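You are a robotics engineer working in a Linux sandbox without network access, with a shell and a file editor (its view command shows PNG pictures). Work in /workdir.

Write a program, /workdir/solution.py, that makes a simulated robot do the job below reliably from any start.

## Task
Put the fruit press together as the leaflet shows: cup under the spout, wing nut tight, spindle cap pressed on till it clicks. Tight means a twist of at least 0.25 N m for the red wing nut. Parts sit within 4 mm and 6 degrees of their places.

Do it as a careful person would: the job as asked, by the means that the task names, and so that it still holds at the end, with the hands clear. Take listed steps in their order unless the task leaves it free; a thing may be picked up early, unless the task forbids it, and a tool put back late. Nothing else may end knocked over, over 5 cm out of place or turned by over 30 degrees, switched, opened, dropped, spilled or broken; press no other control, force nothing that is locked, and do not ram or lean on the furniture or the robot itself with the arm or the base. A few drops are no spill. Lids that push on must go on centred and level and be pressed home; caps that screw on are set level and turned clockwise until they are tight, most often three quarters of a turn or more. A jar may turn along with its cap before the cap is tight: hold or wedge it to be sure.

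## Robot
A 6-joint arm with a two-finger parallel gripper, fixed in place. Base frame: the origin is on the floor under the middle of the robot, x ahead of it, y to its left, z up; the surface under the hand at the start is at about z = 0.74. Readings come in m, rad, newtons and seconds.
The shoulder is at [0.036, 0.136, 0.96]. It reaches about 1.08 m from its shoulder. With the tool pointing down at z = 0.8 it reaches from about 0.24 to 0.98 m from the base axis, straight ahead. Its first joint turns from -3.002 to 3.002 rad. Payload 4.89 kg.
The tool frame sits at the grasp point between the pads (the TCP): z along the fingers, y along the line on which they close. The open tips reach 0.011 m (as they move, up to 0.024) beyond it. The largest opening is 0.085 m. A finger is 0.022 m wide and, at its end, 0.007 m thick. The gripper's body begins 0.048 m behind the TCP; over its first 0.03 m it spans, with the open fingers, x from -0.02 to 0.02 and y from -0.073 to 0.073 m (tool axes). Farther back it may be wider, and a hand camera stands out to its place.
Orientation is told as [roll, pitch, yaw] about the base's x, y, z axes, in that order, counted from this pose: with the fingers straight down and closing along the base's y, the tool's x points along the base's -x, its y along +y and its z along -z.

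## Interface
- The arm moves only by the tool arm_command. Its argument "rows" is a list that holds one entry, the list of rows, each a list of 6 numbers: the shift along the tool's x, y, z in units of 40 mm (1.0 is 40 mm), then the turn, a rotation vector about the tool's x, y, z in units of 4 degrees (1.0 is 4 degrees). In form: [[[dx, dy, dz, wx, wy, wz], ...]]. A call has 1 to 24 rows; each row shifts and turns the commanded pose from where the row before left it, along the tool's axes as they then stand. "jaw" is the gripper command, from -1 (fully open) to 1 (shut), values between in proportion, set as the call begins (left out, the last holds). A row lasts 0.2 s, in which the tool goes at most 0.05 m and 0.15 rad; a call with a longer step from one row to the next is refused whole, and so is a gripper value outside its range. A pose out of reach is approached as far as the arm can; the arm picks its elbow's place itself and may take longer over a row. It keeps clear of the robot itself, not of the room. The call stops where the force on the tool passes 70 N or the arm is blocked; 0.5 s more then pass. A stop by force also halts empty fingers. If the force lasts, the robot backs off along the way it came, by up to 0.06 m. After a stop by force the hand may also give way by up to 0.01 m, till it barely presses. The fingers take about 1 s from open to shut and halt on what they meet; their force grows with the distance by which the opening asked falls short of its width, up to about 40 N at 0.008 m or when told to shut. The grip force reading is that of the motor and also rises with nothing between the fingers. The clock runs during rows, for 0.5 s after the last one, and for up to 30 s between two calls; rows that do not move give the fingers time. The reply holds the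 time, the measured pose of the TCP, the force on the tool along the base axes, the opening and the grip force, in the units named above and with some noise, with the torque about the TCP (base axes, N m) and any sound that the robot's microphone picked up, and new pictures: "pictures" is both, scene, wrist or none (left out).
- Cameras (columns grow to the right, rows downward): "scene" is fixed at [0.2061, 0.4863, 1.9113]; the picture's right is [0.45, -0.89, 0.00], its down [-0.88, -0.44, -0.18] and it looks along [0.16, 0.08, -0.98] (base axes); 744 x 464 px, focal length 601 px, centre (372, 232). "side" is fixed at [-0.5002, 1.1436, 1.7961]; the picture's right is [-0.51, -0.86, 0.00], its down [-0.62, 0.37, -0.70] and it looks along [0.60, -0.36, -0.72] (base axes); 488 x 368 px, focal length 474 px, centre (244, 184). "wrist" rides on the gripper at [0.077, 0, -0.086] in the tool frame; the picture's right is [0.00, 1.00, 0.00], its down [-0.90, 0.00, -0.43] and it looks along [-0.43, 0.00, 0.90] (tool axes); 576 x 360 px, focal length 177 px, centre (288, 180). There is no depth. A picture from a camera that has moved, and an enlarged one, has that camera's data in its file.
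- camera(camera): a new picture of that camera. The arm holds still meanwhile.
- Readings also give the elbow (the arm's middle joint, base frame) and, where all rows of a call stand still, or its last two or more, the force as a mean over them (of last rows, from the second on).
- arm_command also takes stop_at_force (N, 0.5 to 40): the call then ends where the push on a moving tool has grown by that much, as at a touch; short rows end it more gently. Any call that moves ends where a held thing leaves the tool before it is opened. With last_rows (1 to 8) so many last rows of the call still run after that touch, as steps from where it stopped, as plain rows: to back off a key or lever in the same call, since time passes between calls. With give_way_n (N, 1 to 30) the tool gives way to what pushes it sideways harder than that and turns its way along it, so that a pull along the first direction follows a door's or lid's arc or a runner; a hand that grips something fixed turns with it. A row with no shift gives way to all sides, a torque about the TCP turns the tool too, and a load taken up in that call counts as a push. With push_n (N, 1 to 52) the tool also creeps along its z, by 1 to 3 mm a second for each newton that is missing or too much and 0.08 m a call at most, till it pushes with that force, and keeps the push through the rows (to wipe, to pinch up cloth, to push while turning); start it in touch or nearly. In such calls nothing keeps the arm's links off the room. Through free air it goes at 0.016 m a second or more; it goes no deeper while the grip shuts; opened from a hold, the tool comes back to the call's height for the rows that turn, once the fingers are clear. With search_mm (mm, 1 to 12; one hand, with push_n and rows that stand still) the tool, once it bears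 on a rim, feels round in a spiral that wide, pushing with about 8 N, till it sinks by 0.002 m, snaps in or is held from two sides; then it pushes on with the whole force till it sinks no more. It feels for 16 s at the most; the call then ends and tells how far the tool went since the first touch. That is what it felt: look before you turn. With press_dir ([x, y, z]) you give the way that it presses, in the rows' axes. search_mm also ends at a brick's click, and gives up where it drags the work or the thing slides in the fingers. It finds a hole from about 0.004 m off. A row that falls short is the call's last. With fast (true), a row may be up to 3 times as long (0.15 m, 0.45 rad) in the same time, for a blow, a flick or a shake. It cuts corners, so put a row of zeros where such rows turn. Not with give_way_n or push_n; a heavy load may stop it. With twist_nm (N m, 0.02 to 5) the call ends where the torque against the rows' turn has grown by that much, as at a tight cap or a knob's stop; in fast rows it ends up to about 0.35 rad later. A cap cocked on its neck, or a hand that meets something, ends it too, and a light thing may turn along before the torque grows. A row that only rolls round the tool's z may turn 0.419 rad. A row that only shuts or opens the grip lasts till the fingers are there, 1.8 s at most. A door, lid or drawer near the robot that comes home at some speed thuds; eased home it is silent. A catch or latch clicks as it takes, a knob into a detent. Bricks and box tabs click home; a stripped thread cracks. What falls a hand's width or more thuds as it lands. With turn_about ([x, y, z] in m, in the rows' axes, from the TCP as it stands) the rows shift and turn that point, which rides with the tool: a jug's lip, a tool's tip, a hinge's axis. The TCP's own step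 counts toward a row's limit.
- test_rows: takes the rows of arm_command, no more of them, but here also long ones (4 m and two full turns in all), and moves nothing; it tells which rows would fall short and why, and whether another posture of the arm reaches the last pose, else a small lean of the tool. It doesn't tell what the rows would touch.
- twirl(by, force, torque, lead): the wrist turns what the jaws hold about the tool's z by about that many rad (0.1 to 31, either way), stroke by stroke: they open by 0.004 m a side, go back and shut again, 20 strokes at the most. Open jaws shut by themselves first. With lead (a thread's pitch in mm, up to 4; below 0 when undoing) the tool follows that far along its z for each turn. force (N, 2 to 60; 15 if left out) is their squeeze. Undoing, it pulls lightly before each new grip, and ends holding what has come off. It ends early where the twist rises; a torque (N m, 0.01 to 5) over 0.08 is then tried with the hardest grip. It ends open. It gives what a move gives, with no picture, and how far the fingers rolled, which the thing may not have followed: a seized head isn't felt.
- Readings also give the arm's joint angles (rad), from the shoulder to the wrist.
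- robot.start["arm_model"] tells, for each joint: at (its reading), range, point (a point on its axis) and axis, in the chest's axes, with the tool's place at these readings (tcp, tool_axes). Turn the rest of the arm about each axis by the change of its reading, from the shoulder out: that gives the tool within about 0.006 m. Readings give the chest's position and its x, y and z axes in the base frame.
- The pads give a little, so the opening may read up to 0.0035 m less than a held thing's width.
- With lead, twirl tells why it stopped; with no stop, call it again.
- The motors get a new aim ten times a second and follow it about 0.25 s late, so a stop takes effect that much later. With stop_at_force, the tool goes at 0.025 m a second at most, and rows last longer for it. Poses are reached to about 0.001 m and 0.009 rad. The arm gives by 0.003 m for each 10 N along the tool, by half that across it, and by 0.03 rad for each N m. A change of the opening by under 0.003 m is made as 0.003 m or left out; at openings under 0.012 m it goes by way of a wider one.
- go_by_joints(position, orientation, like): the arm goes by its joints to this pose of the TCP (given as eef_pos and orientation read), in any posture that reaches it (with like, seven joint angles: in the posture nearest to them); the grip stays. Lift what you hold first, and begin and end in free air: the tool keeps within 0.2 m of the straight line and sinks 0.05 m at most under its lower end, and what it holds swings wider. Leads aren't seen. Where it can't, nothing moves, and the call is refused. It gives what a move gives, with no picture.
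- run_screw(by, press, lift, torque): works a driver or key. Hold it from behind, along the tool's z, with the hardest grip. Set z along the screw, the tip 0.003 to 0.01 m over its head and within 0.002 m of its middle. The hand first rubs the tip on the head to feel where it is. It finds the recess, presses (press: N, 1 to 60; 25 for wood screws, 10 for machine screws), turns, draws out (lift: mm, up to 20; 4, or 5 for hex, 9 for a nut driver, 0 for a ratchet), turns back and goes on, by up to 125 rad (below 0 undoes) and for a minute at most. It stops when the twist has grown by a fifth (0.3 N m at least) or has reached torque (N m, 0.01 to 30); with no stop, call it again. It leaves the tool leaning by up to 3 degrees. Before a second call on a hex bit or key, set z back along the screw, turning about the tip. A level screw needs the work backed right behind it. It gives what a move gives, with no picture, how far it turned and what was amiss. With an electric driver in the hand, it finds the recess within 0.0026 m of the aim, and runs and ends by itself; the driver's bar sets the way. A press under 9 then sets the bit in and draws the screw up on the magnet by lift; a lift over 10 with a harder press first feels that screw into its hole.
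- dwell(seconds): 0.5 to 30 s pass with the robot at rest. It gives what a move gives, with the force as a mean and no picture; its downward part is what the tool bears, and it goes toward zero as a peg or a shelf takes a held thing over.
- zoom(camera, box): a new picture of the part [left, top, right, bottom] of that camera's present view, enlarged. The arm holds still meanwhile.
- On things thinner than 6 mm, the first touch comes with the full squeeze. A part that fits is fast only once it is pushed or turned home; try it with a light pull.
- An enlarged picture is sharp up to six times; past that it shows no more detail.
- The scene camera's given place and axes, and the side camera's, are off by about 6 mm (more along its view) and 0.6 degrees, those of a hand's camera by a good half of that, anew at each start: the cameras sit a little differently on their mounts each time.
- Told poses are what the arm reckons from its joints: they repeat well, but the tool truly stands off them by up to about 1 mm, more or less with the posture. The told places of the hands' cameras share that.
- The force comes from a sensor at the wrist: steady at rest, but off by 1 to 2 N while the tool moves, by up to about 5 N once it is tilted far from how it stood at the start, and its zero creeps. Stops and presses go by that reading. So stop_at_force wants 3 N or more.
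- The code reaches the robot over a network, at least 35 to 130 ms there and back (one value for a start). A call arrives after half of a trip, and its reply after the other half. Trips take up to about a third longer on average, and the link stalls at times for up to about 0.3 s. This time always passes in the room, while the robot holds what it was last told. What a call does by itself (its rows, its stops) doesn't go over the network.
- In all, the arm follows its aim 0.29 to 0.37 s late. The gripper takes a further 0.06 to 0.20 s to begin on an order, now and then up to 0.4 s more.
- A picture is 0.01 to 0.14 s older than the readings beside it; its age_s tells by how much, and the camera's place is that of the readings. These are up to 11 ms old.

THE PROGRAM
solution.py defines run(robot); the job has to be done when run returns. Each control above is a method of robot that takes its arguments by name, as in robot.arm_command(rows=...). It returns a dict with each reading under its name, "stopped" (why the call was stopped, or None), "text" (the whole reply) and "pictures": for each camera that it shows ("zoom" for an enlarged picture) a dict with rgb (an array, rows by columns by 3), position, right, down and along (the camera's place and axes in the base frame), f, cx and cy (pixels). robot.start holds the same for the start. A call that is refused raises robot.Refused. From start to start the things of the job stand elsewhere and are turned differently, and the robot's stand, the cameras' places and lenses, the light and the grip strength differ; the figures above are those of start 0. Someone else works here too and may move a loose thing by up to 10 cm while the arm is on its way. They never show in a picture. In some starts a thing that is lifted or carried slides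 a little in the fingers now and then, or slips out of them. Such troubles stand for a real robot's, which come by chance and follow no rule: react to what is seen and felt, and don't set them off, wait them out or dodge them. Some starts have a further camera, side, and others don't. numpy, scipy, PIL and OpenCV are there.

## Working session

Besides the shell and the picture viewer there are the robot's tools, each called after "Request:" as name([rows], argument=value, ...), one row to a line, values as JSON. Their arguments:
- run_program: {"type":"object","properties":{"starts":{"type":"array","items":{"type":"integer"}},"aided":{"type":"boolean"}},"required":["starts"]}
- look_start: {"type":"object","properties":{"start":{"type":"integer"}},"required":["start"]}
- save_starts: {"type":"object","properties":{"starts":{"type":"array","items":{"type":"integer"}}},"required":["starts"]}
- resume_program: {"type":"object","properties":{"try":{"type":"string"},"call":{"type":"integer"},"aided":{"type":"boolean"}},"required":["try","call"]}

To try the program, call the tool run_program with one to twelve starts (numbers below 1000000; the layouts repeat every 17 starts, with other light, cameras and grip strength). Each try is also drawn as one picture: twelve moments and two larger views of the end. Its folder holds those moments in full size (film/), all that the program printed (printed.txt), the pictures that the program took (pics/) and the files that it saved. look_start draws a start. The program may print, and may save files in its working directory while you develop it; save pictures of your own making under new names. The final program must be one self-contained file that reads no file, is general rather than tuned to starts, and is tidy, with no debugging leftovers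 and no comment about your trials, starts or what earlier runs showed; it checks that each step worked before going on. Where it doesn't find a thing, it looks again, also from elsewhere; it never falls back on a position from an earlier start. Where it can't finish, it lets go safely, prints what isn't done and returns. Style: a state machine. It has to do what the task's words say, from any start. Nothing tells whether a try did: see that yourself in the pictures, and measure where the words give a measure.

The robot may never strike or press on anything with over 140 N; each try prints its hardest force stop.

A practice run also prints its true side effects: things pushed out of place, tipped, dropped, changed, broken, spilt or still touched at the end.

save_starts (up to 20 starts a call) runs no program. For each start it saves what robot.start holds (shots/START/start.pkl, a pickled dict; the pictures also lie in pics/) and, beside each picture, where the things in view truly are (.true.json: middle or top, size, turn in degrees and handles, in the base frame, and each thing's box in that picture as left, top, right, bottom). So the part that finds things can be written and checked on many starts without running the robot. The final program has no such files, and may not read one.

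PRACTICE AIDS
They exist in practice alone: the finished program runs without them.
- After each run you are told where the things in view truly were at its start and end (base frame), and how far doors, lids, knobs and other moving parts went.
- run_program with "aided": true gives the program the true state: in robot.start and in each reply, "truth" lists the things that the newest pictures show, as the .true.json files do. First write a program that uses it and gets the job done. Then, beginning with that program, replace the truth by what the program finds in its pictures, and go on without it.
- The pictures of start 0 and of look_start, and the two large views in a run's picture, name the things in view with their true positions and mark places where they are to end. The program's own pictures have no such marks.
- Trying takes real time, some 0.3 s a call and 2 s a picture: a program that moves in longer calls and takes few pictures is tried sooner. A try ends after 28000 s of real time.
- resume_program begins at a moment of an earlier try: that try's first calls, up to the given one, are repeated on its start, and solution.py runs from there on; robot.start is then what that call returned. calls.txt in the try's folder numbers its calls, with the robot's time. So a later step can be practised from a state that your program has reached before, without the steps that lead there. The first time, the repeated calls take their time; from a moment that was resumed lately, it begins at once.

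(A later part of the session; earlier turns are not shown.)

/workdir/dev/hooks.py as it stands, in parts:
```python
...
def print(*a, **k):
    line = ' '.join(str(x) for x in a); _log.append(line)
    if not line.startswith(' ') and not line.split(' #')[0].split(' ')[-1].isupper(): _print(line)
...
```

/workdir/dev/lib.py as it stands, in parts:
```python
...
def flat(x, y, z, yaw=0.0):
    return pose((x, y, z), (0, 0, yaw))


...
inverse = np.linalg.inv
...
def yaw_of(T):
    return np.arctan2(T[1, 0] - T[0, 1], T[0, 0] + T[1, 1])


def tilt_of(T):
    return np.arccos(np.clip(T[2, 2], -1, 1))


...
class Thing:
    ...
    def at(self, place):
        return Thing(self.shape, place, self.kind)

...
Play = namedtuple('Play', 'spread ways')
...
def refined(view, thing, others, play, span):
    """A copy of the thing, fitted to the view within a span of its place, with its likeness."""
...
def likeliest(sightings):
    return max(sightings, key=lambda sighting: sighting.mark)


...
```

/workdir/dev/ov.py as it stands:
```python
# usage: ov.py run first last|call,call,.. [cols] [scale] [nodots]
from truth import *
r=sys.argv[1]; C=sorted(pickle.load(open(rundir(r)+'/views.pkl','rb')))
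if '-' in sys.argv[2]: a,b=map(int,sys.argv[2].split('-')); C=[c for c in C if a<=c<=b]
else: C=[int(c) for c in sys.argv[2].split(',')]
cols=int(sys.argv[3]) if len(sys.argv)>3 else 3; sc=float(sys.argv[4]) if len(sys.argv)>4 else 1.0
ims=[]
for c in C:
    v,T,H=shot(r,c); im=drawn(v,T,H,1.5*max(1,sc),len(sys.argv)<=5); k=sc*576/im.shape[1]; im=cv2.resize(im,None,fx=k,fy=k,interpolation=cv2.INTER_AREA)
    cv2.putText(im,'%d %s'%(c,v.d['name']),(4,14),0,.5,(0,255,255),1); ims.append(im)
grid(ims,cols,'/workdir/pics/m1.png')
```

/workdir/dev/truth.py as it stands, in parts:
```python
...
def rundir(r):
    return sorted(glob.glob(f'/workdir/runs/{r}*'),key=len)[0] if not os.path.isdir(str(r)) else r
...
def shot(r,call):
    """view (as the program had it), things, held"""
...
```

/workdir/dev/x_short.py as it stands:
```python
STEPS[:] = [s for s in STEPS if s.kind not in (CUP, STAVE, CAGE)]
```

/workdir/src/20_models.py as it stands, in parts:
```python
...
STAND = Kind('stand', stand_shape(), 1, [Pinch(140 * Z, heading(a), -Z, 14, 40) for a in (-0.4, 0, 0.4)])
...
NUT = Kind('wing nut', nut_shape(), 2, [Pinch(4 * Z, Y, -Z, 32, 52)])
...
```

```bash
cd /workdir; cat > dev/lg.sh <<'E'
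#!/bin/bash
# lg.sh run 'start regex' [n] [width] [filter-out regex]
awk "/$2/{f=1} f" /workdir/runs/$1/log.txt | grep -vE "${5:-^zzz}" | sed -E 's/ cpu[0-9.]+//; s/ d[a-z ]+\[-?[01]\.[0-9] -?[01]\.[0-9] [^]]*\]//g; s/stop_at_force/saf/; s/ M \[[^]]*\]//; s/ Tstand\([^)]*\)//; s/stopped in row/row/; s/ t[0-9]+\.[0-9] / /; s/(:[0-9.]+,[0-9.]+),[0-9.,]+/\1/g' | cut -c1-${4:-210} | head -${3:-30}
E
F='GRASP|INSERT|RELEASE|saf=3.50 z[0-9.]+ F [^S]*$|stop_at_force=3.50[^S]*$|jaw=0.[0-6]'; dev/lg.sh 013_start4 'board . CHOOSE' 90 170 "$F"; grep -E 'CHOOSE|CALIB' runs/013_start14/log.txt | cut -c1-200
```

```text
board 1 CHOOSE #38-38 pitch 0 tip [25.5  0.  34.3] roll 2.8/2.0
board 1 APPROACH #38-41 board:0.75,0.75 wing nut:0.78 block:0.57 dwing nut[-1.1 -2.3 -0.0 | -0.0 -0.0 -0.2] dboard[-2.0 -2.2 -0.0 | -0.0 -0.0 -0.4] dblock[-4.9 -0.4 -0.0 
board 1 AIM #41-43 board:0.77 Tboard(0.2 0.7 -0.0 -1 t0)
   #45 saf=4.00 z59.8 F [0.4, -0.3, 2.4] w30.8/0N 
   #46 jaw=0.72 z60.6 F [-0.2, -0.1, 5.2] w18.8/21N 
board 1 CARRY #47-50 stand:0.61 Tboard(-0.1 0.5 2.6 -0 t1)
board 1 ALIGN #50-52 board:0.78 pan:0.65 slide[-0.4 -0.0 1.4 | 0.6 0.3 0.7] Tboard(0.2 1.2 1.0 -0 t1)
   #56 saf=3.50 z144.9 F [0.0, -0.7, 0.0] w18.8/21N row 8: touch STOP
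   short 1.1
   check [-0.3 -0.2 -0.1 | -0.2 -0.1 0.6]
board 1 CHECK #58-59 board:0.82 Tboard(1.7 1.0 -0.1 0 t0)
board 2 CHOOSE #59-59 pitch 0 tip [25.5  0.  34.3] roll -2.0/-0.0
board 2 APPROACH #59-62 board:0.74,0.74 block:0.72 dboard[-3.9 3.8 -0.0 | 0.0 -0.0 -0.8] dblock[-4.5 1.4 -0.0 | 0.0 -0.0 -0.5]
board 2 AIM #62-64 board:0.82
   #66 saf=4.00 z59.8 F [-0.1, 0.4, 2.6] w31.2/1N 
   #67 jaw=0.72 z60.6 F [-0.5, -0.3, 4.2] w18.8/22N 
board 2 CARRY #68-70 stand:0.51
board 2 ALIGN #70-72 board:0.78 pan:0.43 slide[-0.3 -0.1 1.7 | 0.1 0.2 0.4]
   #75 saf=3.50 z156.8 F [0.1, 0.2, -0.1] w18.8/21N row 24: touch STOP
   short 11.9
   #77 saf=3.50 z144.5 F [0.3, 0.0, -0.4] w18.8/21N row 11: touch STOP
   short -0.4
   check [2.4 0.1 0.1 | 0.1 0.2 0.2]
board 2 CHECK #79-80 board:0.80 Tboard(3.2 2.7 0.3 180 t0)
block 2 CHOOSE #80-80 pitch 0 tip [-23   0  25] roll -1.3/0.0
block 2 APPROACH #80-83 block:0.81,0.81 plate:0.69 dplate[-1.3 -2.7 -0.0 | -0.0 0.0 0.0]
block 2 AIM #83-85 block:0.75
   #87 saf=4.00 z49.0 F [0.6, 0.5, 0.1] w38.0/0N 
   #88 jaw=0.70 z49.0 F [0.6, 0.6, 0.1] w20.0/21N 
block 2 CARRY #89-92 stand:0.52
block 2 ALIGN #92-94 block:0.80 pan:0.67 slide[-1.2 -0.0 0.1 | -0.0 0.9 0.0]
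   #97 saf=3.50 z169.5 F [0.4, 0.2, -0.3] w20.0/20N row 12: touch STOP
   short 0.2
   check [-2.6 -0.6 0.0 | -0.2 0.3 0.0]
block 2 CHECK #99-100 block:0.77 dblock[-2.6 -0.6 0.0 | -0.2 0.3 0.0]
block 1 CHOOSE #100-100 pitch 0 tip [-23   0  25] roll -1.2/0.1
block 1 APPROACH #100-103 block:0.85,0.85 plate:0.82 Tblock(0.7 1.1 -0.0 0 t0)
block 1 AIM #103-105 block:0.75 Tblock(1.5 1.1 -0.0 0 t0)
   #107 saf=4.00 z49.3 F [0.1, 0.3, -0.2] w38.0/0N 
   #108 jaw=0.70 z49.3 F [0.5, 0.2, 0.1] w20.0/21N 
block 1 CARRY #109-111 stand:0.52 Tblock(0.7 1.5 1.2 0 t1)
block 1 ALIGN #111-113 block:0.79 pan:0.65 slide[-0.9 -0.0 -0.0 | -0.0 1.0 0.0] Tblock(0.4 2.2 1.1 -0 t2)
   #116 saf=3.50 z169.8 F [0.7, 0.2, -0.4] w20.0/20N row 12: touch STOP
   short 0.8
   check [-2.6 -1.2 0.0 | 0.0 0.2 -0.2]
block 1 CHECK #118-119 block:0.76 dblock[-2.6 -1.2 0.0 | 0.0 0.2 -0.2] Tblock(1.5 1.5 0.1 -0 t0)
plate CHOOSE #119-119 pitch 0 tip [0.  0.  8.5] roll 0.3/-0.0
   #120 jaw=-0.17 z208.5 F [1.0, 0.3, -0.3] w50.0/0N 
plate APPROACH #119-122 plate:0.90,0.90 cup:0.94 wing nut:0.82 dcup[-0.7 -3.0 -0.0 | -0.0 -0.0 -0.0]
plate AIM #122-124 plate:0.83
   #126 saf=4.00 z32.5 F [0.3, 0.4, 0.1] w50.0/0N 
plate CARRY #128-130 stand:0.51
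plate ALIGN #130-132 plate:0.75 stand:0.00 slide[-0.2 -0.5 0.4 | 0.1 0.4 0.0]
   #134 saf=3.50 z190.7 F [0.4, 0.6, -1.9] w30.4/16N row 15: touch STOP
   short 0.3
   #135 jaw=-0.17 z190.8 F [0.7, 0.4, 0.2] w50.0/0N 
   check [0.1 -0.8 0.0 | 0.1 -0.4 -0.0]
plate CHECK #136-137 plate:0.77
wing nut CHOOSE #137-137 pitch 0 tip [0. 0. 4.] roll -0.1/0.0
   #138 jaw=-0.22 z228.3 F [0.2, 0.1, -0.2] w50.0/0N 
wing nut APPROACH #137-140 wing nut:0.79,0.79 cup:0.92
wing nut AIM #140-142 wing nut:0.81
   #144 saf=4.00 z27.1 F [0.8, 0.4, -0.3] w50.0/0N 
wing nut CARRY #146-149 stand:0.36
wing nut ALIGN #149-151 wing nut:0.66,0.66 stand:0.32 slide[0.1 -0.4 -0.5 | -0.1 -0.1 -0.0]
   #152 saf=3.50 z218.6 F [1.0, 0.7, -2.1] w31.2/20N row 19: touch STOP
   short 12.0
   #153 push_n=5.00 twist_nm=0.15 z216.9 F [0.0, -3.4, 3.0] w31.6/21N 
   short 10.3
   #154 jaw=-0.22 z216.9 F [0.3, 0.0, 0.2] w52.0/0N 
wing nut SCREW #152-158
   #159 push_n=5.00 twist_nm=0.15 z214.3 F [0.3, -0.1, 4.3] w31.6/20N 
   short 7.7
   #160 jaw=-0.22 z214.4 F [0.7, 0.4, -0.3] w52.0/0N 
wing nut SCREW #158-164
   #165 push_n=5.00 twist_nm=0.15 z211.2 F [-0.7, -3.8, 6.0] w31.6/21N 
   short 4.6
   #166 jaw=-0.22 z211.3 F [0.5, 0.4, -0.7] w52.0/0N 
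wing nut SCREW #164-170
   #171 push_n=5.00 twist_nm=0.15 z207.6 F [-0.8, -3.5, 4.2] w31.6/20N 
   short 1.0
   #172 jaw=-0.22 z207.6 F [0.4, 0.6, -0.1] w52.0/0N 
wing nut SCREW #170-176
   #177 push_n=5.00 twist_nm=0.15 z204.5 F [-0.3, -3.9, 5.2] w31.2/20N 
   short -2.1
   #178 jaw=-0.22 z204.5 F [0.7, -0.2, 0.1] w52.0/0N 
wing nut SCREW #176-181
wing nut RECOVER #181-181
   #182 jaw=-0.22 z210.0 F [-0.5, 0.2, 15.9] w88.0/6N 
   #183 z225.5 F [-0.2, -0.7, 7.5] w52.8/3N row 3: the held thing left the tool; the commanded pose is now the measured one STOP
 CALIBRATE #5-15 cpu5.8 stand:0.63,0.63,0.62,0.62 cam[0.3 -1.7 -0.6 | -0.0 0.2 0.1] stand[578.4 679.1 740.0 | 0.0 0.0 -133.3] Tstand(0.2 0.9 0.0 1 t0)
pan CHOOSE #15-15 cpu0.2 pitch 0 tip [19.64 73.31  6.5 ] roll 0.4/2.3
board 1 CHOOSE #37-37 cpu0.1 pitch 0 tip [25.5  0.  34.3] roll 2.8/0.1
board 1 CHOOSE #59-59 cpu5.4 pitch 0 tip [25.5  0.  34.3] roll -0.1/-0.1
```

```bash
cd /workdir; awk '/wing nut ALIGN/{f=1} f' runs/013_start4/log.txt | sed -E 's/ cpu[0-9.]+//; s/ Tstand\([^)]*\)//' | cut -c1-200 | sed -n '2,46p' | grep -v 'short\|jaw=-0.22 z2[01][0-9].[0-9] F .* w52'; sed -n '178,186p' runs/013_start4/calls.txt | cut -c1-260; cd dev; python3 -c "
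from truth import *
print([c for c in sorted(pickle.load(open(rundir('013_start4')+'/views.pkl','rb'))) if c>130])"
```

```text
   #152 t342.5 stop_at_force=3.50 z218.6 F [1.0, 0.7, -2.1] M [-0.06, 0.08, -0.02] w31.2/20N stopped in row 19: touch STOP
wing nut INSERT #151-152
   #153 t348.0 push_n=5.00 twist_nm=0.15 z216.9 F [0.0, -3.4, 3.0] M [0.02, 0.08, 0.04] w31.6/21N 
   #158 t357.6 jaw=0.43 z215.3 F [0.3, 0.2, 0.2] M [-0.04, 0.02, 0.02] w31.6/21N 
wing nut SCREW #152-158
   #159 t362.3 push_n=5.00 twist_nm=0.15 z214.3 F [0.3, -0.1, 4.3] M [-0.12, 0.03, 0.03] w31.6/20N 
   #164 t371.1 jaw=0.43 z212.2 F [0.4, 0.5, 0.3] M [-0.05, 0.07, 0.0] w31.6/21N 
wing nut SCREW #158-164
   #165 t375.8 push_n=5.00 twist_nm=0.15 z211.2 F [-0.7, -3.8, 6.0] M [-0.16, 0.13, 0.05] w31.6/21N 
   #170 t384.5 jaw=0.43 z208.9 F [0.8, -0.3, -0.1] M [0.04, 0.11, 0.0] w31.6/21N 
wing nut SCREW #164-170
   #171 t389.2 push_n=5.00 twist_nm=0.15 z207.6 F [-0.8, -3.5, 4.2] M [-0.1, 0.07, 0.03] w31.6/20N 
   #176 t398.0 jaw=0.43 z205.7 F [0.5, 0.1, 0.1] M [-0.02, 0.04, 0.01] w31.2/20N 
wing nut SCREW #170-176
   #177 t402.7 push_n=5.00 twist_nm=0.15 z204.5 F [-0.3, -3.9, 5.2] M [0.04, 0.11, 0.04] w31.2/20N 
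wing nut SCREW #176-181
wing nut RECOVER #181-181
   #182 t410.4 jaw=-0.22 z210.0 F [-0.5, 0.2, 15.9] M [0.03, 0.18, 0.02] w88.0/6N 
   #183 t412.0 z225.5 F [-0.2, -0.7, 7.5] M [-0.08, 0.1, -0.02] w52.8/3N stopped in row 3: the held thing left the tool; the commanded pose is now the measured one STOP
wing nut RELEASE #181-183
wing nut RECOVER #183-185
wing nut CHOOSE #185-185 pitch 0 tip [0. 0. 4.] roll -0.4/-0.4
   #186 t415.2 jaw=-0.22 z297.6 F [0.2, 0.0, -0.8] M [0.01, 0.01, -0.01] w51.6/0N 
wing nut APPROACH #185-188 stand:0.43 cage:0.53 cap:0.66 dstand[-1.6 0.4 0.0 | 0.0 0.0 0.2] dcage[0.2 1.5 0.0 | 0.0 0.0 0.2] dcap[1.7 -0.2 -0.0 | -0.0 0.0 0.0]
wing nut AIM #188-190 wing nut:0.28
   #191 t419.4 jaw=-0.22 z255.9 F [0.8, 0.8, 0.1] M [-0.11, 0.08, 0.0] w51.6/0N 
wing nut APPROACH #190-193 stand:0.44 cage:0.55 cap:0.73 dstand[0.5 0.6 -0.0 | -0.0 -0.0 -0.2] dcage[0.1 -0.2 0.0 | 0.0 0.0 -0.3] dcap[-0.1 -0.2 -0.0 | -0.0 0.0 0.0]
wing nut AIM #193-195 wing nut:0.26
   #196 t423.3 jaw=-0.22 z256.0 F [0.8, 0.1, -0.3] M [-0.02, 0.11, 0.02] w51.6/0N 
wing nut APPROACH #195-198 stand:0.47 cage:0.54 cap:0.68 dstand[1.2 -0.2 -0.0 | -0.0 -0.0 -0.2] dcage[-0.2 0.3 0.0 | 0.0 0.0 -0.0] dcap[0.3 0.3 -0.0 | -0.0 0.0 0.0]
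wing nut AIM #198-200 wing nut:0.29
   #201 t427.4 jaw=-0.22 z255.0 F [1.2, 0.2, -0.3] M [-0.02, 0.16, -0.01] w51.6/0N 
wing nut APPROACH #200-203 stand:0.50 cage:0.55 cap:0.67 dstand[0.5 -0.1 -0.0 | 0.0 0.0 0.0] dcage[0.1 0.1 0.0 | 0.0 0.0 -0.0] dcap[-0.2 -0.1 -0.0 | -0.0 0.0 0.0]
wing nut AIM #203-205 wing nut:0.26
178 404.4 s arm_command
179 405.7 s arm_command
180 408.0 s arm_command
181 409.5 s arm_command
182 410.4 s arm_command
183 412.0 s arm_command
184 414.1 s arm_command
185 414.2 s camera
186 415.2 s arm_command
[131, 137, 140, 142, 149, 150, 185, 188, 190, 193, 195, 198, 200, 203, 205, 208, 210, 213, 215, 218, 220, 223, 225, 228, 230]
```

```bash
cd /workdir/dev; python3 ov.py 013_start4 131,150,185,190 2 1.2; cd ..; F='GRASP|INSERT|RELEASE|stop_at_force=3.50[^S]*$|jaw=0.[0-6]|APPROACH|AIM|saf=4'; dev/lg.sh 013_start12 'board . CHOOSE' 75 150 "$F"
```

```text
board 1 CHOOSE #91-91 pitch 0 tip [25.5  0.  34.3] roll -0.1/-0.0
board 1 CHOOSE #99-99 pitch 0 tip [25.5  0.  34.3] roll -0.3/-0.1
   #106 saf=4.00 z59.6 F [0.0, -0.2, 0.1] w30.8/0N row 6: touch STOP
   #107 jaw=0.72 z60.6 F [0.1, -0.3, 2.8] w18.7/19N 
board 1 CARRY #108-113 stand:0.57,0.56 dstand[1.0 -2.0 -0.0 | 0.0 -0.0 0.1]
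board 1 ALIGN #113-115 board:0.77 pan:0.39 slide[-0.0 0.0 0.8 | 0.3 0.0 -0.2]
   #119 saf=3.50 z156.4 F [-0.5, -0.4, 0.1] w18.7/20N row 3: touch STOP
   short 12.2
   #121 saf=3.50 z144.5 F [-0.4, -1.1, 0.9] w18.7/19N row 11: touch STOP
   short 0.3
   check [0.9 0.9 0.1 | 0.4 0.3 0.3]
board 1 CHECK #123-124 board:0.66
board 2 CHOOSE #124-124 pitch 15 tip [25.5  0.  34.3] roll -0.7/1.0
   #131 saf=4.00 z61.3 F [-1.6, -1.3, 3.1] w31.1/0N 
   #132 jaw=0.72 z62.3 F [-1.4, 0.0, 3.7] w18.7/20N 
board 2 CARRY #133-135 stand:0.64 Tboard(0.7 0.6 3.9 0 t1)
board 2 ALIGN #135-137 board:0.65,0.65 pan:0.55 slide[0.9 0.0 1.9 | -0.2 0.2 -0.1] Tboard(0.2 0.0 0.8 0 t1)
   #141 saf=3.50 z158.2 F [-0.9, -0.6, -0.5] w18.7/19N row 4: touch STOP
   short 12.5
   #143 saf=3.50 z146.5 F [-0.2, -0.5, 0.0] w18.7/19N row 11: touch STOP
   short 0.8
   check [1.2 -0.8 -0.0 | -0.2 -0.0 -0.1]
board 2 CHECK #145-146 board:0.74 Tboard(0.8 0.9 -0.2 0 t0)
block 1 CHOOSE #146-146 pitch 15 tip [ 0.  0. 15.] roll 1.3/1.2
   #147 jaw=-0.99 z176.7 F [-0.3, -0.7, -0.7] w85.1/0N 
   #153 saf=4.00 z31.4 F [-0.9, -0.4, 0.2] w85.1/0N 
   #154 jaw=-0.59 z31.7 F [-2.1, -0.9, 3.0] w76.0/22N 
block 1 CARRY #155-158 stand:0.48 Tblock(-0.3 -0.6 0.5 0 t0)
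block 1 ALIGN #158-160 block:0.83 pan:0.50 slide[-2.2 0.0 1.9 | 0.1 -0.2 0.1] Tblock(0.4 1.8 -1.1 0 t1)
block 1 ALIGN #160-162 block:0.84 pan:0.46 slide[-0.9 0.0 1.0 | 0.0 0.2 0.1] Tblock(-0.2 2.7 -2.0 0 t1)
   #163 saf=3.50 z223.9 F [-0.4, 0.5, -0.8] w76.0/22N row 21: touch STOP
   short 69.0
   #165 saf=3.50 z219.4 F [0.1, 0.6, -0.6] w76.0/22N row 7: touch STOP
   short 64.5
   #167 saf=3.50 z216.3 F [0.3, 0.6, -1.0] w76.0/22N row 6: touch STOP
   short 61.4
   #169 saf=3.50 z218.0 F [0.7, 2.9, -2.6] w76.0/21N row 4: touch STOP
   short 63.1
   #171 saf=3.50 z217.4 F [0.1, 0.4, -1.2] w76.0/22N row 5: touch STOP
   short 62.5
block 1 ALIGN #172-174 block:0.85 pan:0.47 slide[-0.1 0.0 0.2 | 0.1 -0.1 0.1] Tblock(0.0 2.2 -2.9 0 t1)
   #175 saf=3.50 z226.9 F [0.1, 0.3, -0.9] w76.0/22N row 19: touch STOP
   short 71.7
   #177 saf=3.50 z223.3 F [0.9, 3.5, -1.5] w76.0/22N row 6: touch STOP
   short 68.1
   #179 saf=3.50 z224.9 F [0.7, 3.9, -1.5] w76.0/22N row 3: touch STOP
   short 69.7
   #181 saf=3.50 z227.5 F [1.1, 3.7, -1.6] w76.0/22N row 3: touch STOP
   short 72.3
   #183 saf=3.50 z226.0 F [0.5, 0.7, -1.3] w76.0/22N row 5: touch STOP
   short 70.8
block 1 ALIGN #184-186 block:0.68 pan:0.48 slide[-1.7 0.0 1.6 | 0.1 0.3 0.1] Tblock(0.1 3.3 -4.8 1 t4)
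   #187 saf=3.50 z226.9 F [0.1, 0.0, -1.4] w76.0/22N row 20: touch STOP
   short 69.6
   #189 saf=3.50 z220.7 F [0.6, 2.8, -1.3] w76.0/22N row 8: touch STOP
   short 63.4
   #191 saf=3.50 z223.5 F [1.5, 2.3, -1.8] w76.0/22N row 3: touch STOP
   short 66.2
   #193 saf=3.50 z224.7 F [1.3, 3.9, -1.7] w76.0/22N row 3: touch STOP
   short 67.4
   #195 saf=3.50 z225.5 F [1.0, 3.9, -1.5] w76.0/22N row 4: touch STOP
   short 68.2
block 1 ALIGN #196-198 block:0.66 pan:0.42 slide[-0.2 -0.0 0.5 | -0.2 -0.8 -0.3] Tblock(0.9 3.2 -4.7 0 t5)
   #199 saf=3.50 z230.5 F [0.9, 0.6, -0.5] w76.0/22N row 18: touch STOP
   short 72.6
   #201 saf=3.50 z228.2 F [0.5, -0.1, -1.2] w76.0/22N row 6: touch STOP
   short 70.3
   #203 saf=3.50 z225.0 F [0.8, 2.6, -1.4] w76.0/22N row 6: touch STOP
   short 67.1
   #205 saf=3.50 z226.5 F [1.2, 3.9, -1.2] w76.0/21N row 4: touch STOP
   short 68.6
   #207 saf=3.50 z226.3 F [1.0, 3.4, -0.9] w76.0/22N row 5: touch STOP
   short 68.4
block 1 ALIGN #208-210 block:0.76 pan:0.46 slide[-0.7 0.0 0.8 | 0.2 -1.4 0.2] Tblock(1.0 4.1 -4.6 -1 t5)
   #211 saf=3.50 z231.0 F [0.5, 0.4, -0.2] w76.0/22N row 18: touch STOP
```

View /workdir/pics/m1.png

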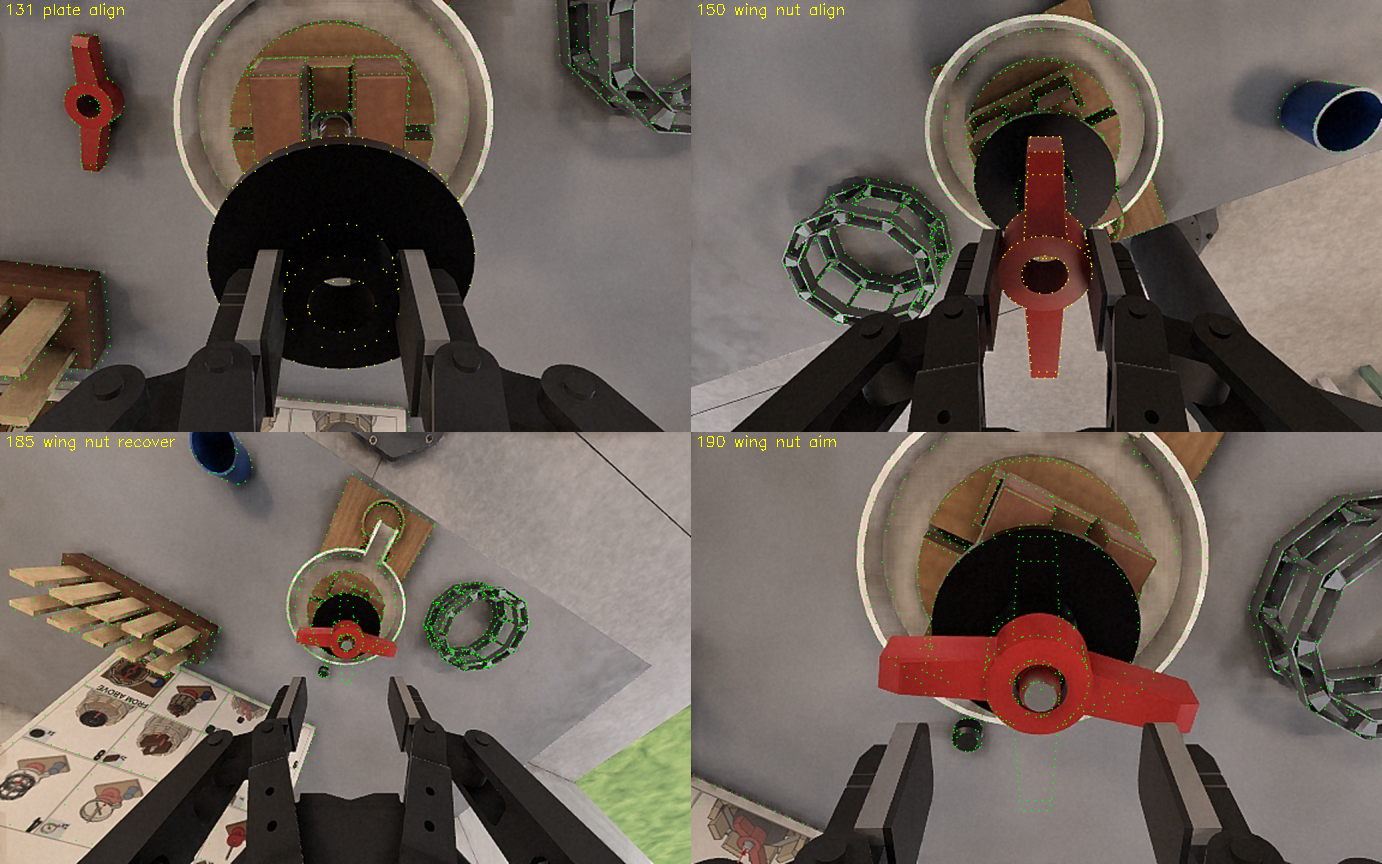

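```bash
cd /workdir/dev; python3 - <<'E'
from truth import *
for c in (188,190,195):
    v,T,H=shot('013_start4',c); S=[t for t in T if t.kind is STAND][0]; n=[t for t in T if t.kind is NUT][0]; out=[]
    for z in (180,184,188,192,196,200):
      for a in np.arange(-.4,.41,.1):
        out.append(refined(v,n.at(flat(*S.place[:2,3],740+z,yaw_of(n.place)+np.pi/2+a)),[],Play(np.array([1,1,5,.02,.02,.2]),[0,2,5]),3))
    m,t=likeliest(out); print(c,round(m,2),(inverse(S.place)@t.place)[:3,3],np.degrees(tilt_of(t.place)))
E
```

```text
188 0.77 [  2.34   0.44 186.85] 0.603230078273398
190 0.8 [  2.24   0.59 187.1 ] 0.4190613614185306
195 0.79 [  1.91   0.02 187.24] 0.21706991467407993
```

```bash
cd /workdir; wc -l src/*.py dev/hooks.py dev/x_short.py; cat src/00_head.py src/10_geometry.py src/20_models.py
```

```text
   11 src/00_head.py
  208 src/10_geometry.py
  115 src/20_models.py
   64 src/30_robot_model.py
  352 src/40_vision.py
   87 src/50_planning.py
  122 src/60_arm.py
   85 src/65_world.py
  402 src/70_job.py
  120 dev/hooks.py
    1 dev/x_short.py
 1567 total
"""Assembles the fruit press as its leaflet shows. Lengths are in mm, angles in rad, poses are 4x4 matrices."""
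import copy
import functools
import itertools
from collections import Counter, namedtuple

import cv2
import numpy as np
from scipy.spatial import ConvexHull
from scipy.spatial.distance import cdist
from scipy.spatial.transform import Rotation
# ---------------------------------------------------------------- geometry

X, Y, Z = np.eye(3)


def unit(v):
    return np.asarray(v, float) / np.linalg.norm(v)


def wrap(angle, period=2 * np.pi):
    return (angle + period / 2) % period - period / 2


def heading(angle):
    return np.array([np.cos(angle), np.sin(angle), 0.0])


def pose(shift=(0, 0, 0), turn=(0, 0, 0)):
    """A 4x4 pose from a shift and a rotation vector."""
    T = np.eye(4)
    T[:3, :3] = cv2.Rodrigues(np.asarray(turn, float))[0]
    T[:3, 3] = shift
    return T


def flat(x, y, z, yaw=0.0):
    return pose((x, y, z), (0, 0, yaw))


def frame(origin, y_axis, z_axis):
    T = np.eye(4)
    T[:3, :3] = np.c_[np.cross(y_axis, z_axis), y_axis, z_axis]
    T[:3, 3] = origin
    return T


inverse = np.linalg.inv


def carry(T, points):
    return np.asarray(points, float) @ T[:3, :3].T + T[:3, 3]


def shifted(T, by):
    return pose(by) @ T


def turned(T, turn, about):
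    """T turned by a rotation vector of the outer frame about a point of that frame."""
    return pose(about, turn) @ pose(-np.asarray(about, float)) @ T


def turn_of(T):
    return Rotation.from_matrix(T[:3, :3]).as_rotvec()


def yaw_of(T):
    return np.arctan2(T[1, 0] - T[0, 1], T[0, 0] + T[1, 1])


def tilt_of(T):
    return np.arccos(np.clip(T[2, 2], -1, 1))


def gap(A, B):
    """Distance and angle between two poses."""
    return np.linalg.norm(A[:3, 3] - B[:3, 3]), np.linalg.norm(turn_of(inverse(A) @ B))


def between(A, B, share):
    T = A @ pose(turn=share * turn_of(inverse(A) @ B))
    T[:3, 3] = A[:3, 3] + share * (B[:3, 3] - A[:3, 3])
    return T


def box(xs, ys, zs):
    return np.array(list(itertools.product(xs, ys, zs)), float)


def prism(outline, zs):
    return np.array([(x, y, z) for x, y in outline for z in zs], float)


def lathe(profile, sides=24, angles=None):
    """Corners of a convex solid of revolution, from (radius, height) pairs."""
    angles = np.arange(sides) * 2 * np.pi / sides if angles is None else angles
    widen = 1 + (angles[1] - angles[0]) ** 2 / 12
    return np.array([(r * widen * np.cos(a), r * widen * np.sin(a), z) for r, z in profile for a in angles])


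def tube(profile, sides=16, skip=0.0):
    """A hollow solid of revolution as convex wedges, open over +-skip about its x axis."""
    cuts = np.linspace(skip, 2 * np.pi - skip, sides + 1)
    return [lathe(profile, angles=cuts[i:i + 2]) for i in range(sides)]


def around(solids, count):
    return [carry(flat(0, 0, 0, 2 * np.pi * i / count), s) for i in range(count) for s in solids]


class Shape:
    """A rigid thing as a union of convex solids, each with the name of its colour. A `screen` has no edges."""

    def __init__(self, **solids):
        self.solids = [np.asarray(s, float) for group in solids.values() for s in group]
        self.colours = np.array([name for name, group in solids.items() for _ in group])
        self.planes, ends, normals, first = [], [], [], 0
        for corners, colour in zip(self.solids, self.colours):
            hull = ConvexHull(corners)
            _, unique = np.unique(np.round(hull.equations, 4), axis=0, return_index=True)
            self.planes.append(hull.equations[unique])
            face = hull.equations[:, :3]
            for i, neighbours in enumerate(hull.neighbors if colour != 'screen' else ()):
                for k, j in enumerate(neighbours):
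                    if j > i and face[i] @ face[j] < 0.9999:
                        ends.append(first + np.delete(hull.simplices[i], k))
                        normals.append((face[i], face[j]))
            first += len(corners)
        self.corners = np.vstack(self.solids)
        self.edge_ends, self.edge_normals = np.array(ends), np.array(normals)
        self.centres = np.array([(s.min(0) + s.max(0)) / 2 for s in self.solids])
        self.radii = np.array([np.linalg.norm(s - c, axis=1).max() for s, c in zip(self.solids, self.centres)])
        self.middle = (self.corners.min(0) + self.corners.max(0)) / 2
        self.radius = np.linalg.norm(self.corners - self.middle, axis=1).max()

    def skeleton(self):
        """Points along the edges, a few mm apart."""
        points = np.vstack([np.linspace(a, b, int(np.linalg.norm(b - a) / 5) + 2) for a, b in self.corners[self.edge_ends]])
        return points[np.unique(np.round(points / 2.5), axis=0, return_index=True)[1]]

    def with_edges_along(self, line):
        """The shape with only those of its edges that run more or less along a line."""
        spans = np.diff(self.corners[self.edge_ends], axis=1)[:, 0]
        shape, along = copy.copy(self), abs(spans @ line) > 0.3 * np.linalg.norm(spans, axis=1)
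        shape.edge_ends, shape.edge_normals = self.edge_ends[along], self.edge_normals[along]
        return shape

    def cast(self, eye, rays):
        """Distance to the first hit of each unit ray, the normal there and the solid hit (-1: none)."""
        depth, normal, solid = np.full(len(rays), np.inf), np.zeros((len(rays), 3)), np.full(len(rays), -1)
        to = self.centres - eye
        near = (to @ rays.T) ** 2 > ((to ** 2).sum(1) - self.radii ** 2)[:, None]
        for i in np.flatnonzero(near.any(1)):
            k, planes = np.flatnonzero(near[i]), self.planes[i]
            slope = rays[k] @ planes[:, :3].T + 1e-12
            t = -(planes[:, :3] @ eye + planes[:, 3]) / slope
            enters = np.where(slope < 0, t, -np.inf)
            face, t_in = enters.argmax(1), enters.max(1)
            hit = (t_in < np.where(slope > 0, t, np.inf).min(1)) & (t_in > 0) & (t_in < depth[k])
            depth[k[hit]], normal[k[hit]], solid[k[hit]] = t_in[hit], planes[face[hit], :3], i
        return depth, normal, solid

    def distance(self, points, within):
        """A lower bound of each point's distance from the shape, up to `within`; below 0 inside."""
        least = np.full(len(points), float(within))
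        near = cdist(self.centres, points) < self.radii[:, None] + within
        for i in np.flatnonzero(near.any(1)):
            planes = self.planes[i]
            least[near[i]] = np.minimum(least[near[i]], (points[near[i]] @ planes[:, :3].T + planes[:, 3]).max(1))
        return least


class Thing:
    """A shape at a place. It may ride on another thing, and it is fitted to pictures about its pivot."""

    def __init__(self, shape, place, kind=None, carrier=None):
        self.shape, self.place, self.kind, self.carrier = shape, place, kind, carrier
        self.pivot = inverse(place) @ pose(self.middle)

    @property
    def middle(self):
        return carry(self.place, self.shape.middle)

    @property
    def corners(self):
        return carry(self.place, self.shape.corners)

    @property
    def bottom(self):
        """The thing itself, or the one on the table that bears it."""
        return self.carrier.bottom if self.carrier else self

    def at(self, place):
        return Thing(self.shape, place, self.kind)

    def cast(self, eye, rays):
        return self.shape.cast(carry(inverse(self.place), eye), rays @ self.place[:3, :3])

    def distance(self, points, within):
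        points = points[np.linalg.norm(points - self.middle, axis=1) < self.shape.radius + within]
        return self.shape.distance(carry(inverse(self.place), points), within).min(initial=within)

    def apart(self, other, within):
        """The room between two things, up to `within`."""
        if np.linalg.norm(self.middle - other.middle) > self.shape.radius + other.shape.radius + within:
            return within
        return min(a.distance(carry(b.place, b.shape.skeleton), within) for a, b in ((self, other), (other, self)))


def joined(base, riders, screens=()):
    """A thing and those that ride on it, as one. Those among the screens only hide what lies behind them."""
    solids = {}
    for thing in [base] + list(riders):
        for colour, solid in zip(thing.shape.colours, thing.shape.solids):
            name = 'screen' if thing in screens else str(colour)
            solids.setdefault(name, []).append(carry(inverse(base.place) @ thing.place, solid))
    return Thing(Shape(**solids), base.place, base.kind)
# ---------------------------------------------------------------- the parts
# Each part is drawn standing on z = 0. The stand's origin lies under the spindle and its x axis points at the cup.

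TABLE = 740.0
PAN_FLOOR, THREAD_TOP, SPINDLE_TOP = 84.0, 198.0, 211.0
STAVE_CIRCLE = 62.0

# A way to take a part: where the pads' lowest point lies, the line on which they close, the way the
# fingers point, the part's width there and the opening with which the hand comes.
Pinch = namedtuple('Pinch', 'tip across down width opening')


class Kind:
    """A sort of part: its shape, in how many turns about z it looks the same (0: in all), its pinches, and by
    how much the fingers are asked to shut on it."""

    def __init__(self, name, shape, turns, pinches=(), squeeze=8):
        self.name, self.shape, self.turns, self.pinches, self.squeeze = name, shape, turns, list(pinches), squeeze


def all_round(pinch, count):
    turns = [flat(0, 0, 0, 2 * np.pi * i / count) for i in range(count)]
    return [Pinch(*(carry(T, v) for v in pinch[:3]), *pinch[3:]) for T in turns]


def stand_shape():
    ring = tube([(27.5, 14), (30.5, 14), (32.2, 19), (29.2, 19)], 24)
    posts = [box((84, 95), (15.1 * s, 20 * s), (80, 97)) for s in (-1, 1)]
    return Shape(oak=[box((-76, 160), (-72, 72), (0, 14))] + [s + 124 * X for s in ring],
                 red=[lathe([(56, 74), (56, 80)], 40), lathe([(46, 14), (46, 19), (42, 22)], 32),
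                      lathe([(20, 22), (20, 74)]), box((40, 95), (-20, 20), (74, 80))] + posts,
                 steel=[lathe([(7.2, 80), (7.2, THREAD_TOP)]),
                        lathe([(6, THREAD_TOP), (6, SPINDLE_TOP - 1.5), (4.5, SPINDLE_TOP)])])


def pan_shape():
    wall = tube([(73.1, 0), (75.6, 0), (81.3, 22), (78.3, 22)], 30, skip=0.165)
    floor = tube([(8.5, 0), (73, 0), (73, 4), (8.5, 4)], 10)
    boss = tube([(8.5, 4), (12, 4), (12, 16), (8.5, 16)], 16)
    ribs = around([box((-2, 2), (10, 48), (4, 10))], 2)
    spout = [box((74, 118), (11 * s, 14 * s), (0, 20)) for s in (-1, 1)] + [box((68, 118), (-11, 11), (0, 4))]
    return Shape(white=wall + floor + boss + ribs + spout)


def cage_shape():
    def band(profile):
        return [(r, side * r * np.tan(np.pi / 10), z) for r, z in profile for side in (-1, 1)]

    def hoop(low, top):
        side = np.array([(57, 14.75, low), (67, 14.75, low), (57, 14.75, top - 5), (67, 14.75, top - 5),
                         (55.8, 15.95, top), (68.2, 15.95, top)])
        return [band([(55, low), (57, low), (57, top - 5), (55.8, top), (55, top)]),
                band([(69, low), (67, low), (67, top - 5), (68.2, top), (69, top)]),
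                np.vstack([side, carry(flat(0, 0, 0, np.pi / 5), side * (1, -1, 1))])]

    rod = lathe([(1.8, 14), (1.8, 54)], 8) + 65.7 * heading(np.pi / 10)
    return Shape(iron=around(hoop(0, 14) + hoop(54, 66) + [rod], 10))


def board_shape():
    def arc(first, last, count):
        return [53.3 * heading(a)[:2] for a in np.linspace(first, last, count)]

    notch, end = np.arcsin(13 / 53.3), np.arccos(2.5 / 53.3)
    wing = prism([(2.5, 13)] + arc(notch, end, 9), (0, 14))
    middle = prism([(13, 13), (13, -13)] + arc(-notch, notch, 4), (0, 14))
    ridges = [np.vstack([box((18, 38), foot, (36, 39)), box((18, 38), top, (42,))])
              for foot, top in (((-35, -30.5), (-35, -32)), ((-9.5, 9.5), (-8, 8)), ((30.5, 35), (32, 35)))]
    return Shape(oak=[wing, wing * (1, -1, 1), middle, box((18, 38), (-35, 35), (14, 36))] + ridges)


def nut_shape():
    wing = [(x, side * (7 - (x - 14) * 0.07), z) for side in (-1, 1)
            for x, z in ((14, 2.5), (46, 10), (46, 24), (40, 26), (14, 19))]
    return Shape(red=tube([(8, 0), (16, 0), (16, 20), (8, 20)], 24) + around([wing], 2))


def leaflet_shape():
    """The sheet leans back along +x. Low ridges stand for the lines between its panels, patches for the drawings."""
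    lines = [prism([(0, y - 1), (-0.4, y), (0, y + 1)], (6, 265)) for y in (-102.5, 0, 102.5)]
    lines += [prism([(0, z - 1), (-0.4, z), (0, z + 1)], (-205, 205))[:, (0, 2, 1)] for z in (92, 178, 265)]
    patch = np.vstack([box((0,), (-28, 28), (-20, 20)), -0.5 * X])
    drawings = [patch + (0, y, z) for y in (-154, -51, 51, 154) for z in (33, 120, 206)]
    lean = pose((0, 0, 5), (0, np.pi / 6, 0))
    return Shape(white=[carry(lean, solid) for solid in [box((0, 0.5), (-210, 210), (0, 297))] + lines],
                 ink=[carry(lean, solid) for solid in drawings])


def rim_pinches():
    lean = np.radians(14.3)
    rim = Pinch(np.array([75.9, 0, 6.5]), heading(0) * np.cos(lean) - Z * np.sin(lean),
                -heading(0) * np.sin(lean) - Z * np.cos(lean), 2.7, 22)
    return all_round(rim, 24)[2:-1]


STAND = Kind('stand', stand_shape(), 1, [Pinch(140 * Z, heading(a), -Z, 14, 40) for a in (-0.4, 0, 0.4)])
LEAFLET = Kind('leaflet', leaflet_shape(), 1)
RACK = Kind('rack', Shape(walnut=[box((-117, 117), (-41.5, 41.5), (0, 28))]), 2)
RACK_SLOTS = [flat(45 * i, 24 * j, 8) for j in (-1, 1) for i in range(-2, 3)]
CUP = Kind('cup', Shape(blue=tube([(22.5, 0), (25, 0), (28, 52), (25.5, 52)], 24) + [lathe([(24, 0), (24, 3)])]), 0,
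           all_round(Pinch(30 * Z, Y, -Z, 55, 76), 12)[:6], squeeze=4)
PAN = Kind('pan', pan_shape(), 1, rim_pinches())
CAGE = Kind('cage', cage_shape(), 10, all_round(Pinch(np.array([62, 0, 54.5]), X, -Z, 14, 32), 10))
STAVE = Kind('stave', Shape(pine=[np.vstack([box((-14, 14), (-4.5, 4.5), (4, 88)), box((-12, 12), (-2.5, 2.5), (0,))])]), 2,
             [Pinch(70 * Z, Y, -Z, 9, 24), Pinch(72 * Z, X, -Z, 28, 31.5)])
BOARD = Kind('board', board_shape(), 1, [Pinch(np.array([25.5, 0, 34.3]), Y, unit((-0.04, 0, -1)), 19, 31),
                                         Pinch(np.array([28, 0, 22]), X, -Z, 20, 42)])
BLOCK = Kind('block', Shape(walnut=[box((-38, 38), (-10, 10), (0, 38))]), 2,
             [Pinch(np.array([x, 0, 25]), Y, -Z, 20, 38) for x in (-23, 0, 23)] + [Pinch(15 * Z, X, -Z, 76, 85)])
PLATE = Kind('plate', Shape(black=tube([(8.7, 0), (38, 0), (38, 6), (8.7, 6)], 24)
                            + tube([(8.7, 6), (15, 6), (15, 22), (8.7, 22)], 24)), 0,
             all_round(Pinch(8.5 * Z, Y, -Z, 30, 50), 12)[:6])
NUT = Kind('wing nut', nut_shape(), 2, [Pinch(4 * Z, Y, -Z, 32, 52)])
CAP = Kind('cap', Shape(black=[lathe([(11, 0), (11, 12), (8, 15)])]), 0,
           all_round(Pinch(3 * Z, Y, -Z, 22, 42), 12)[:6])
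```

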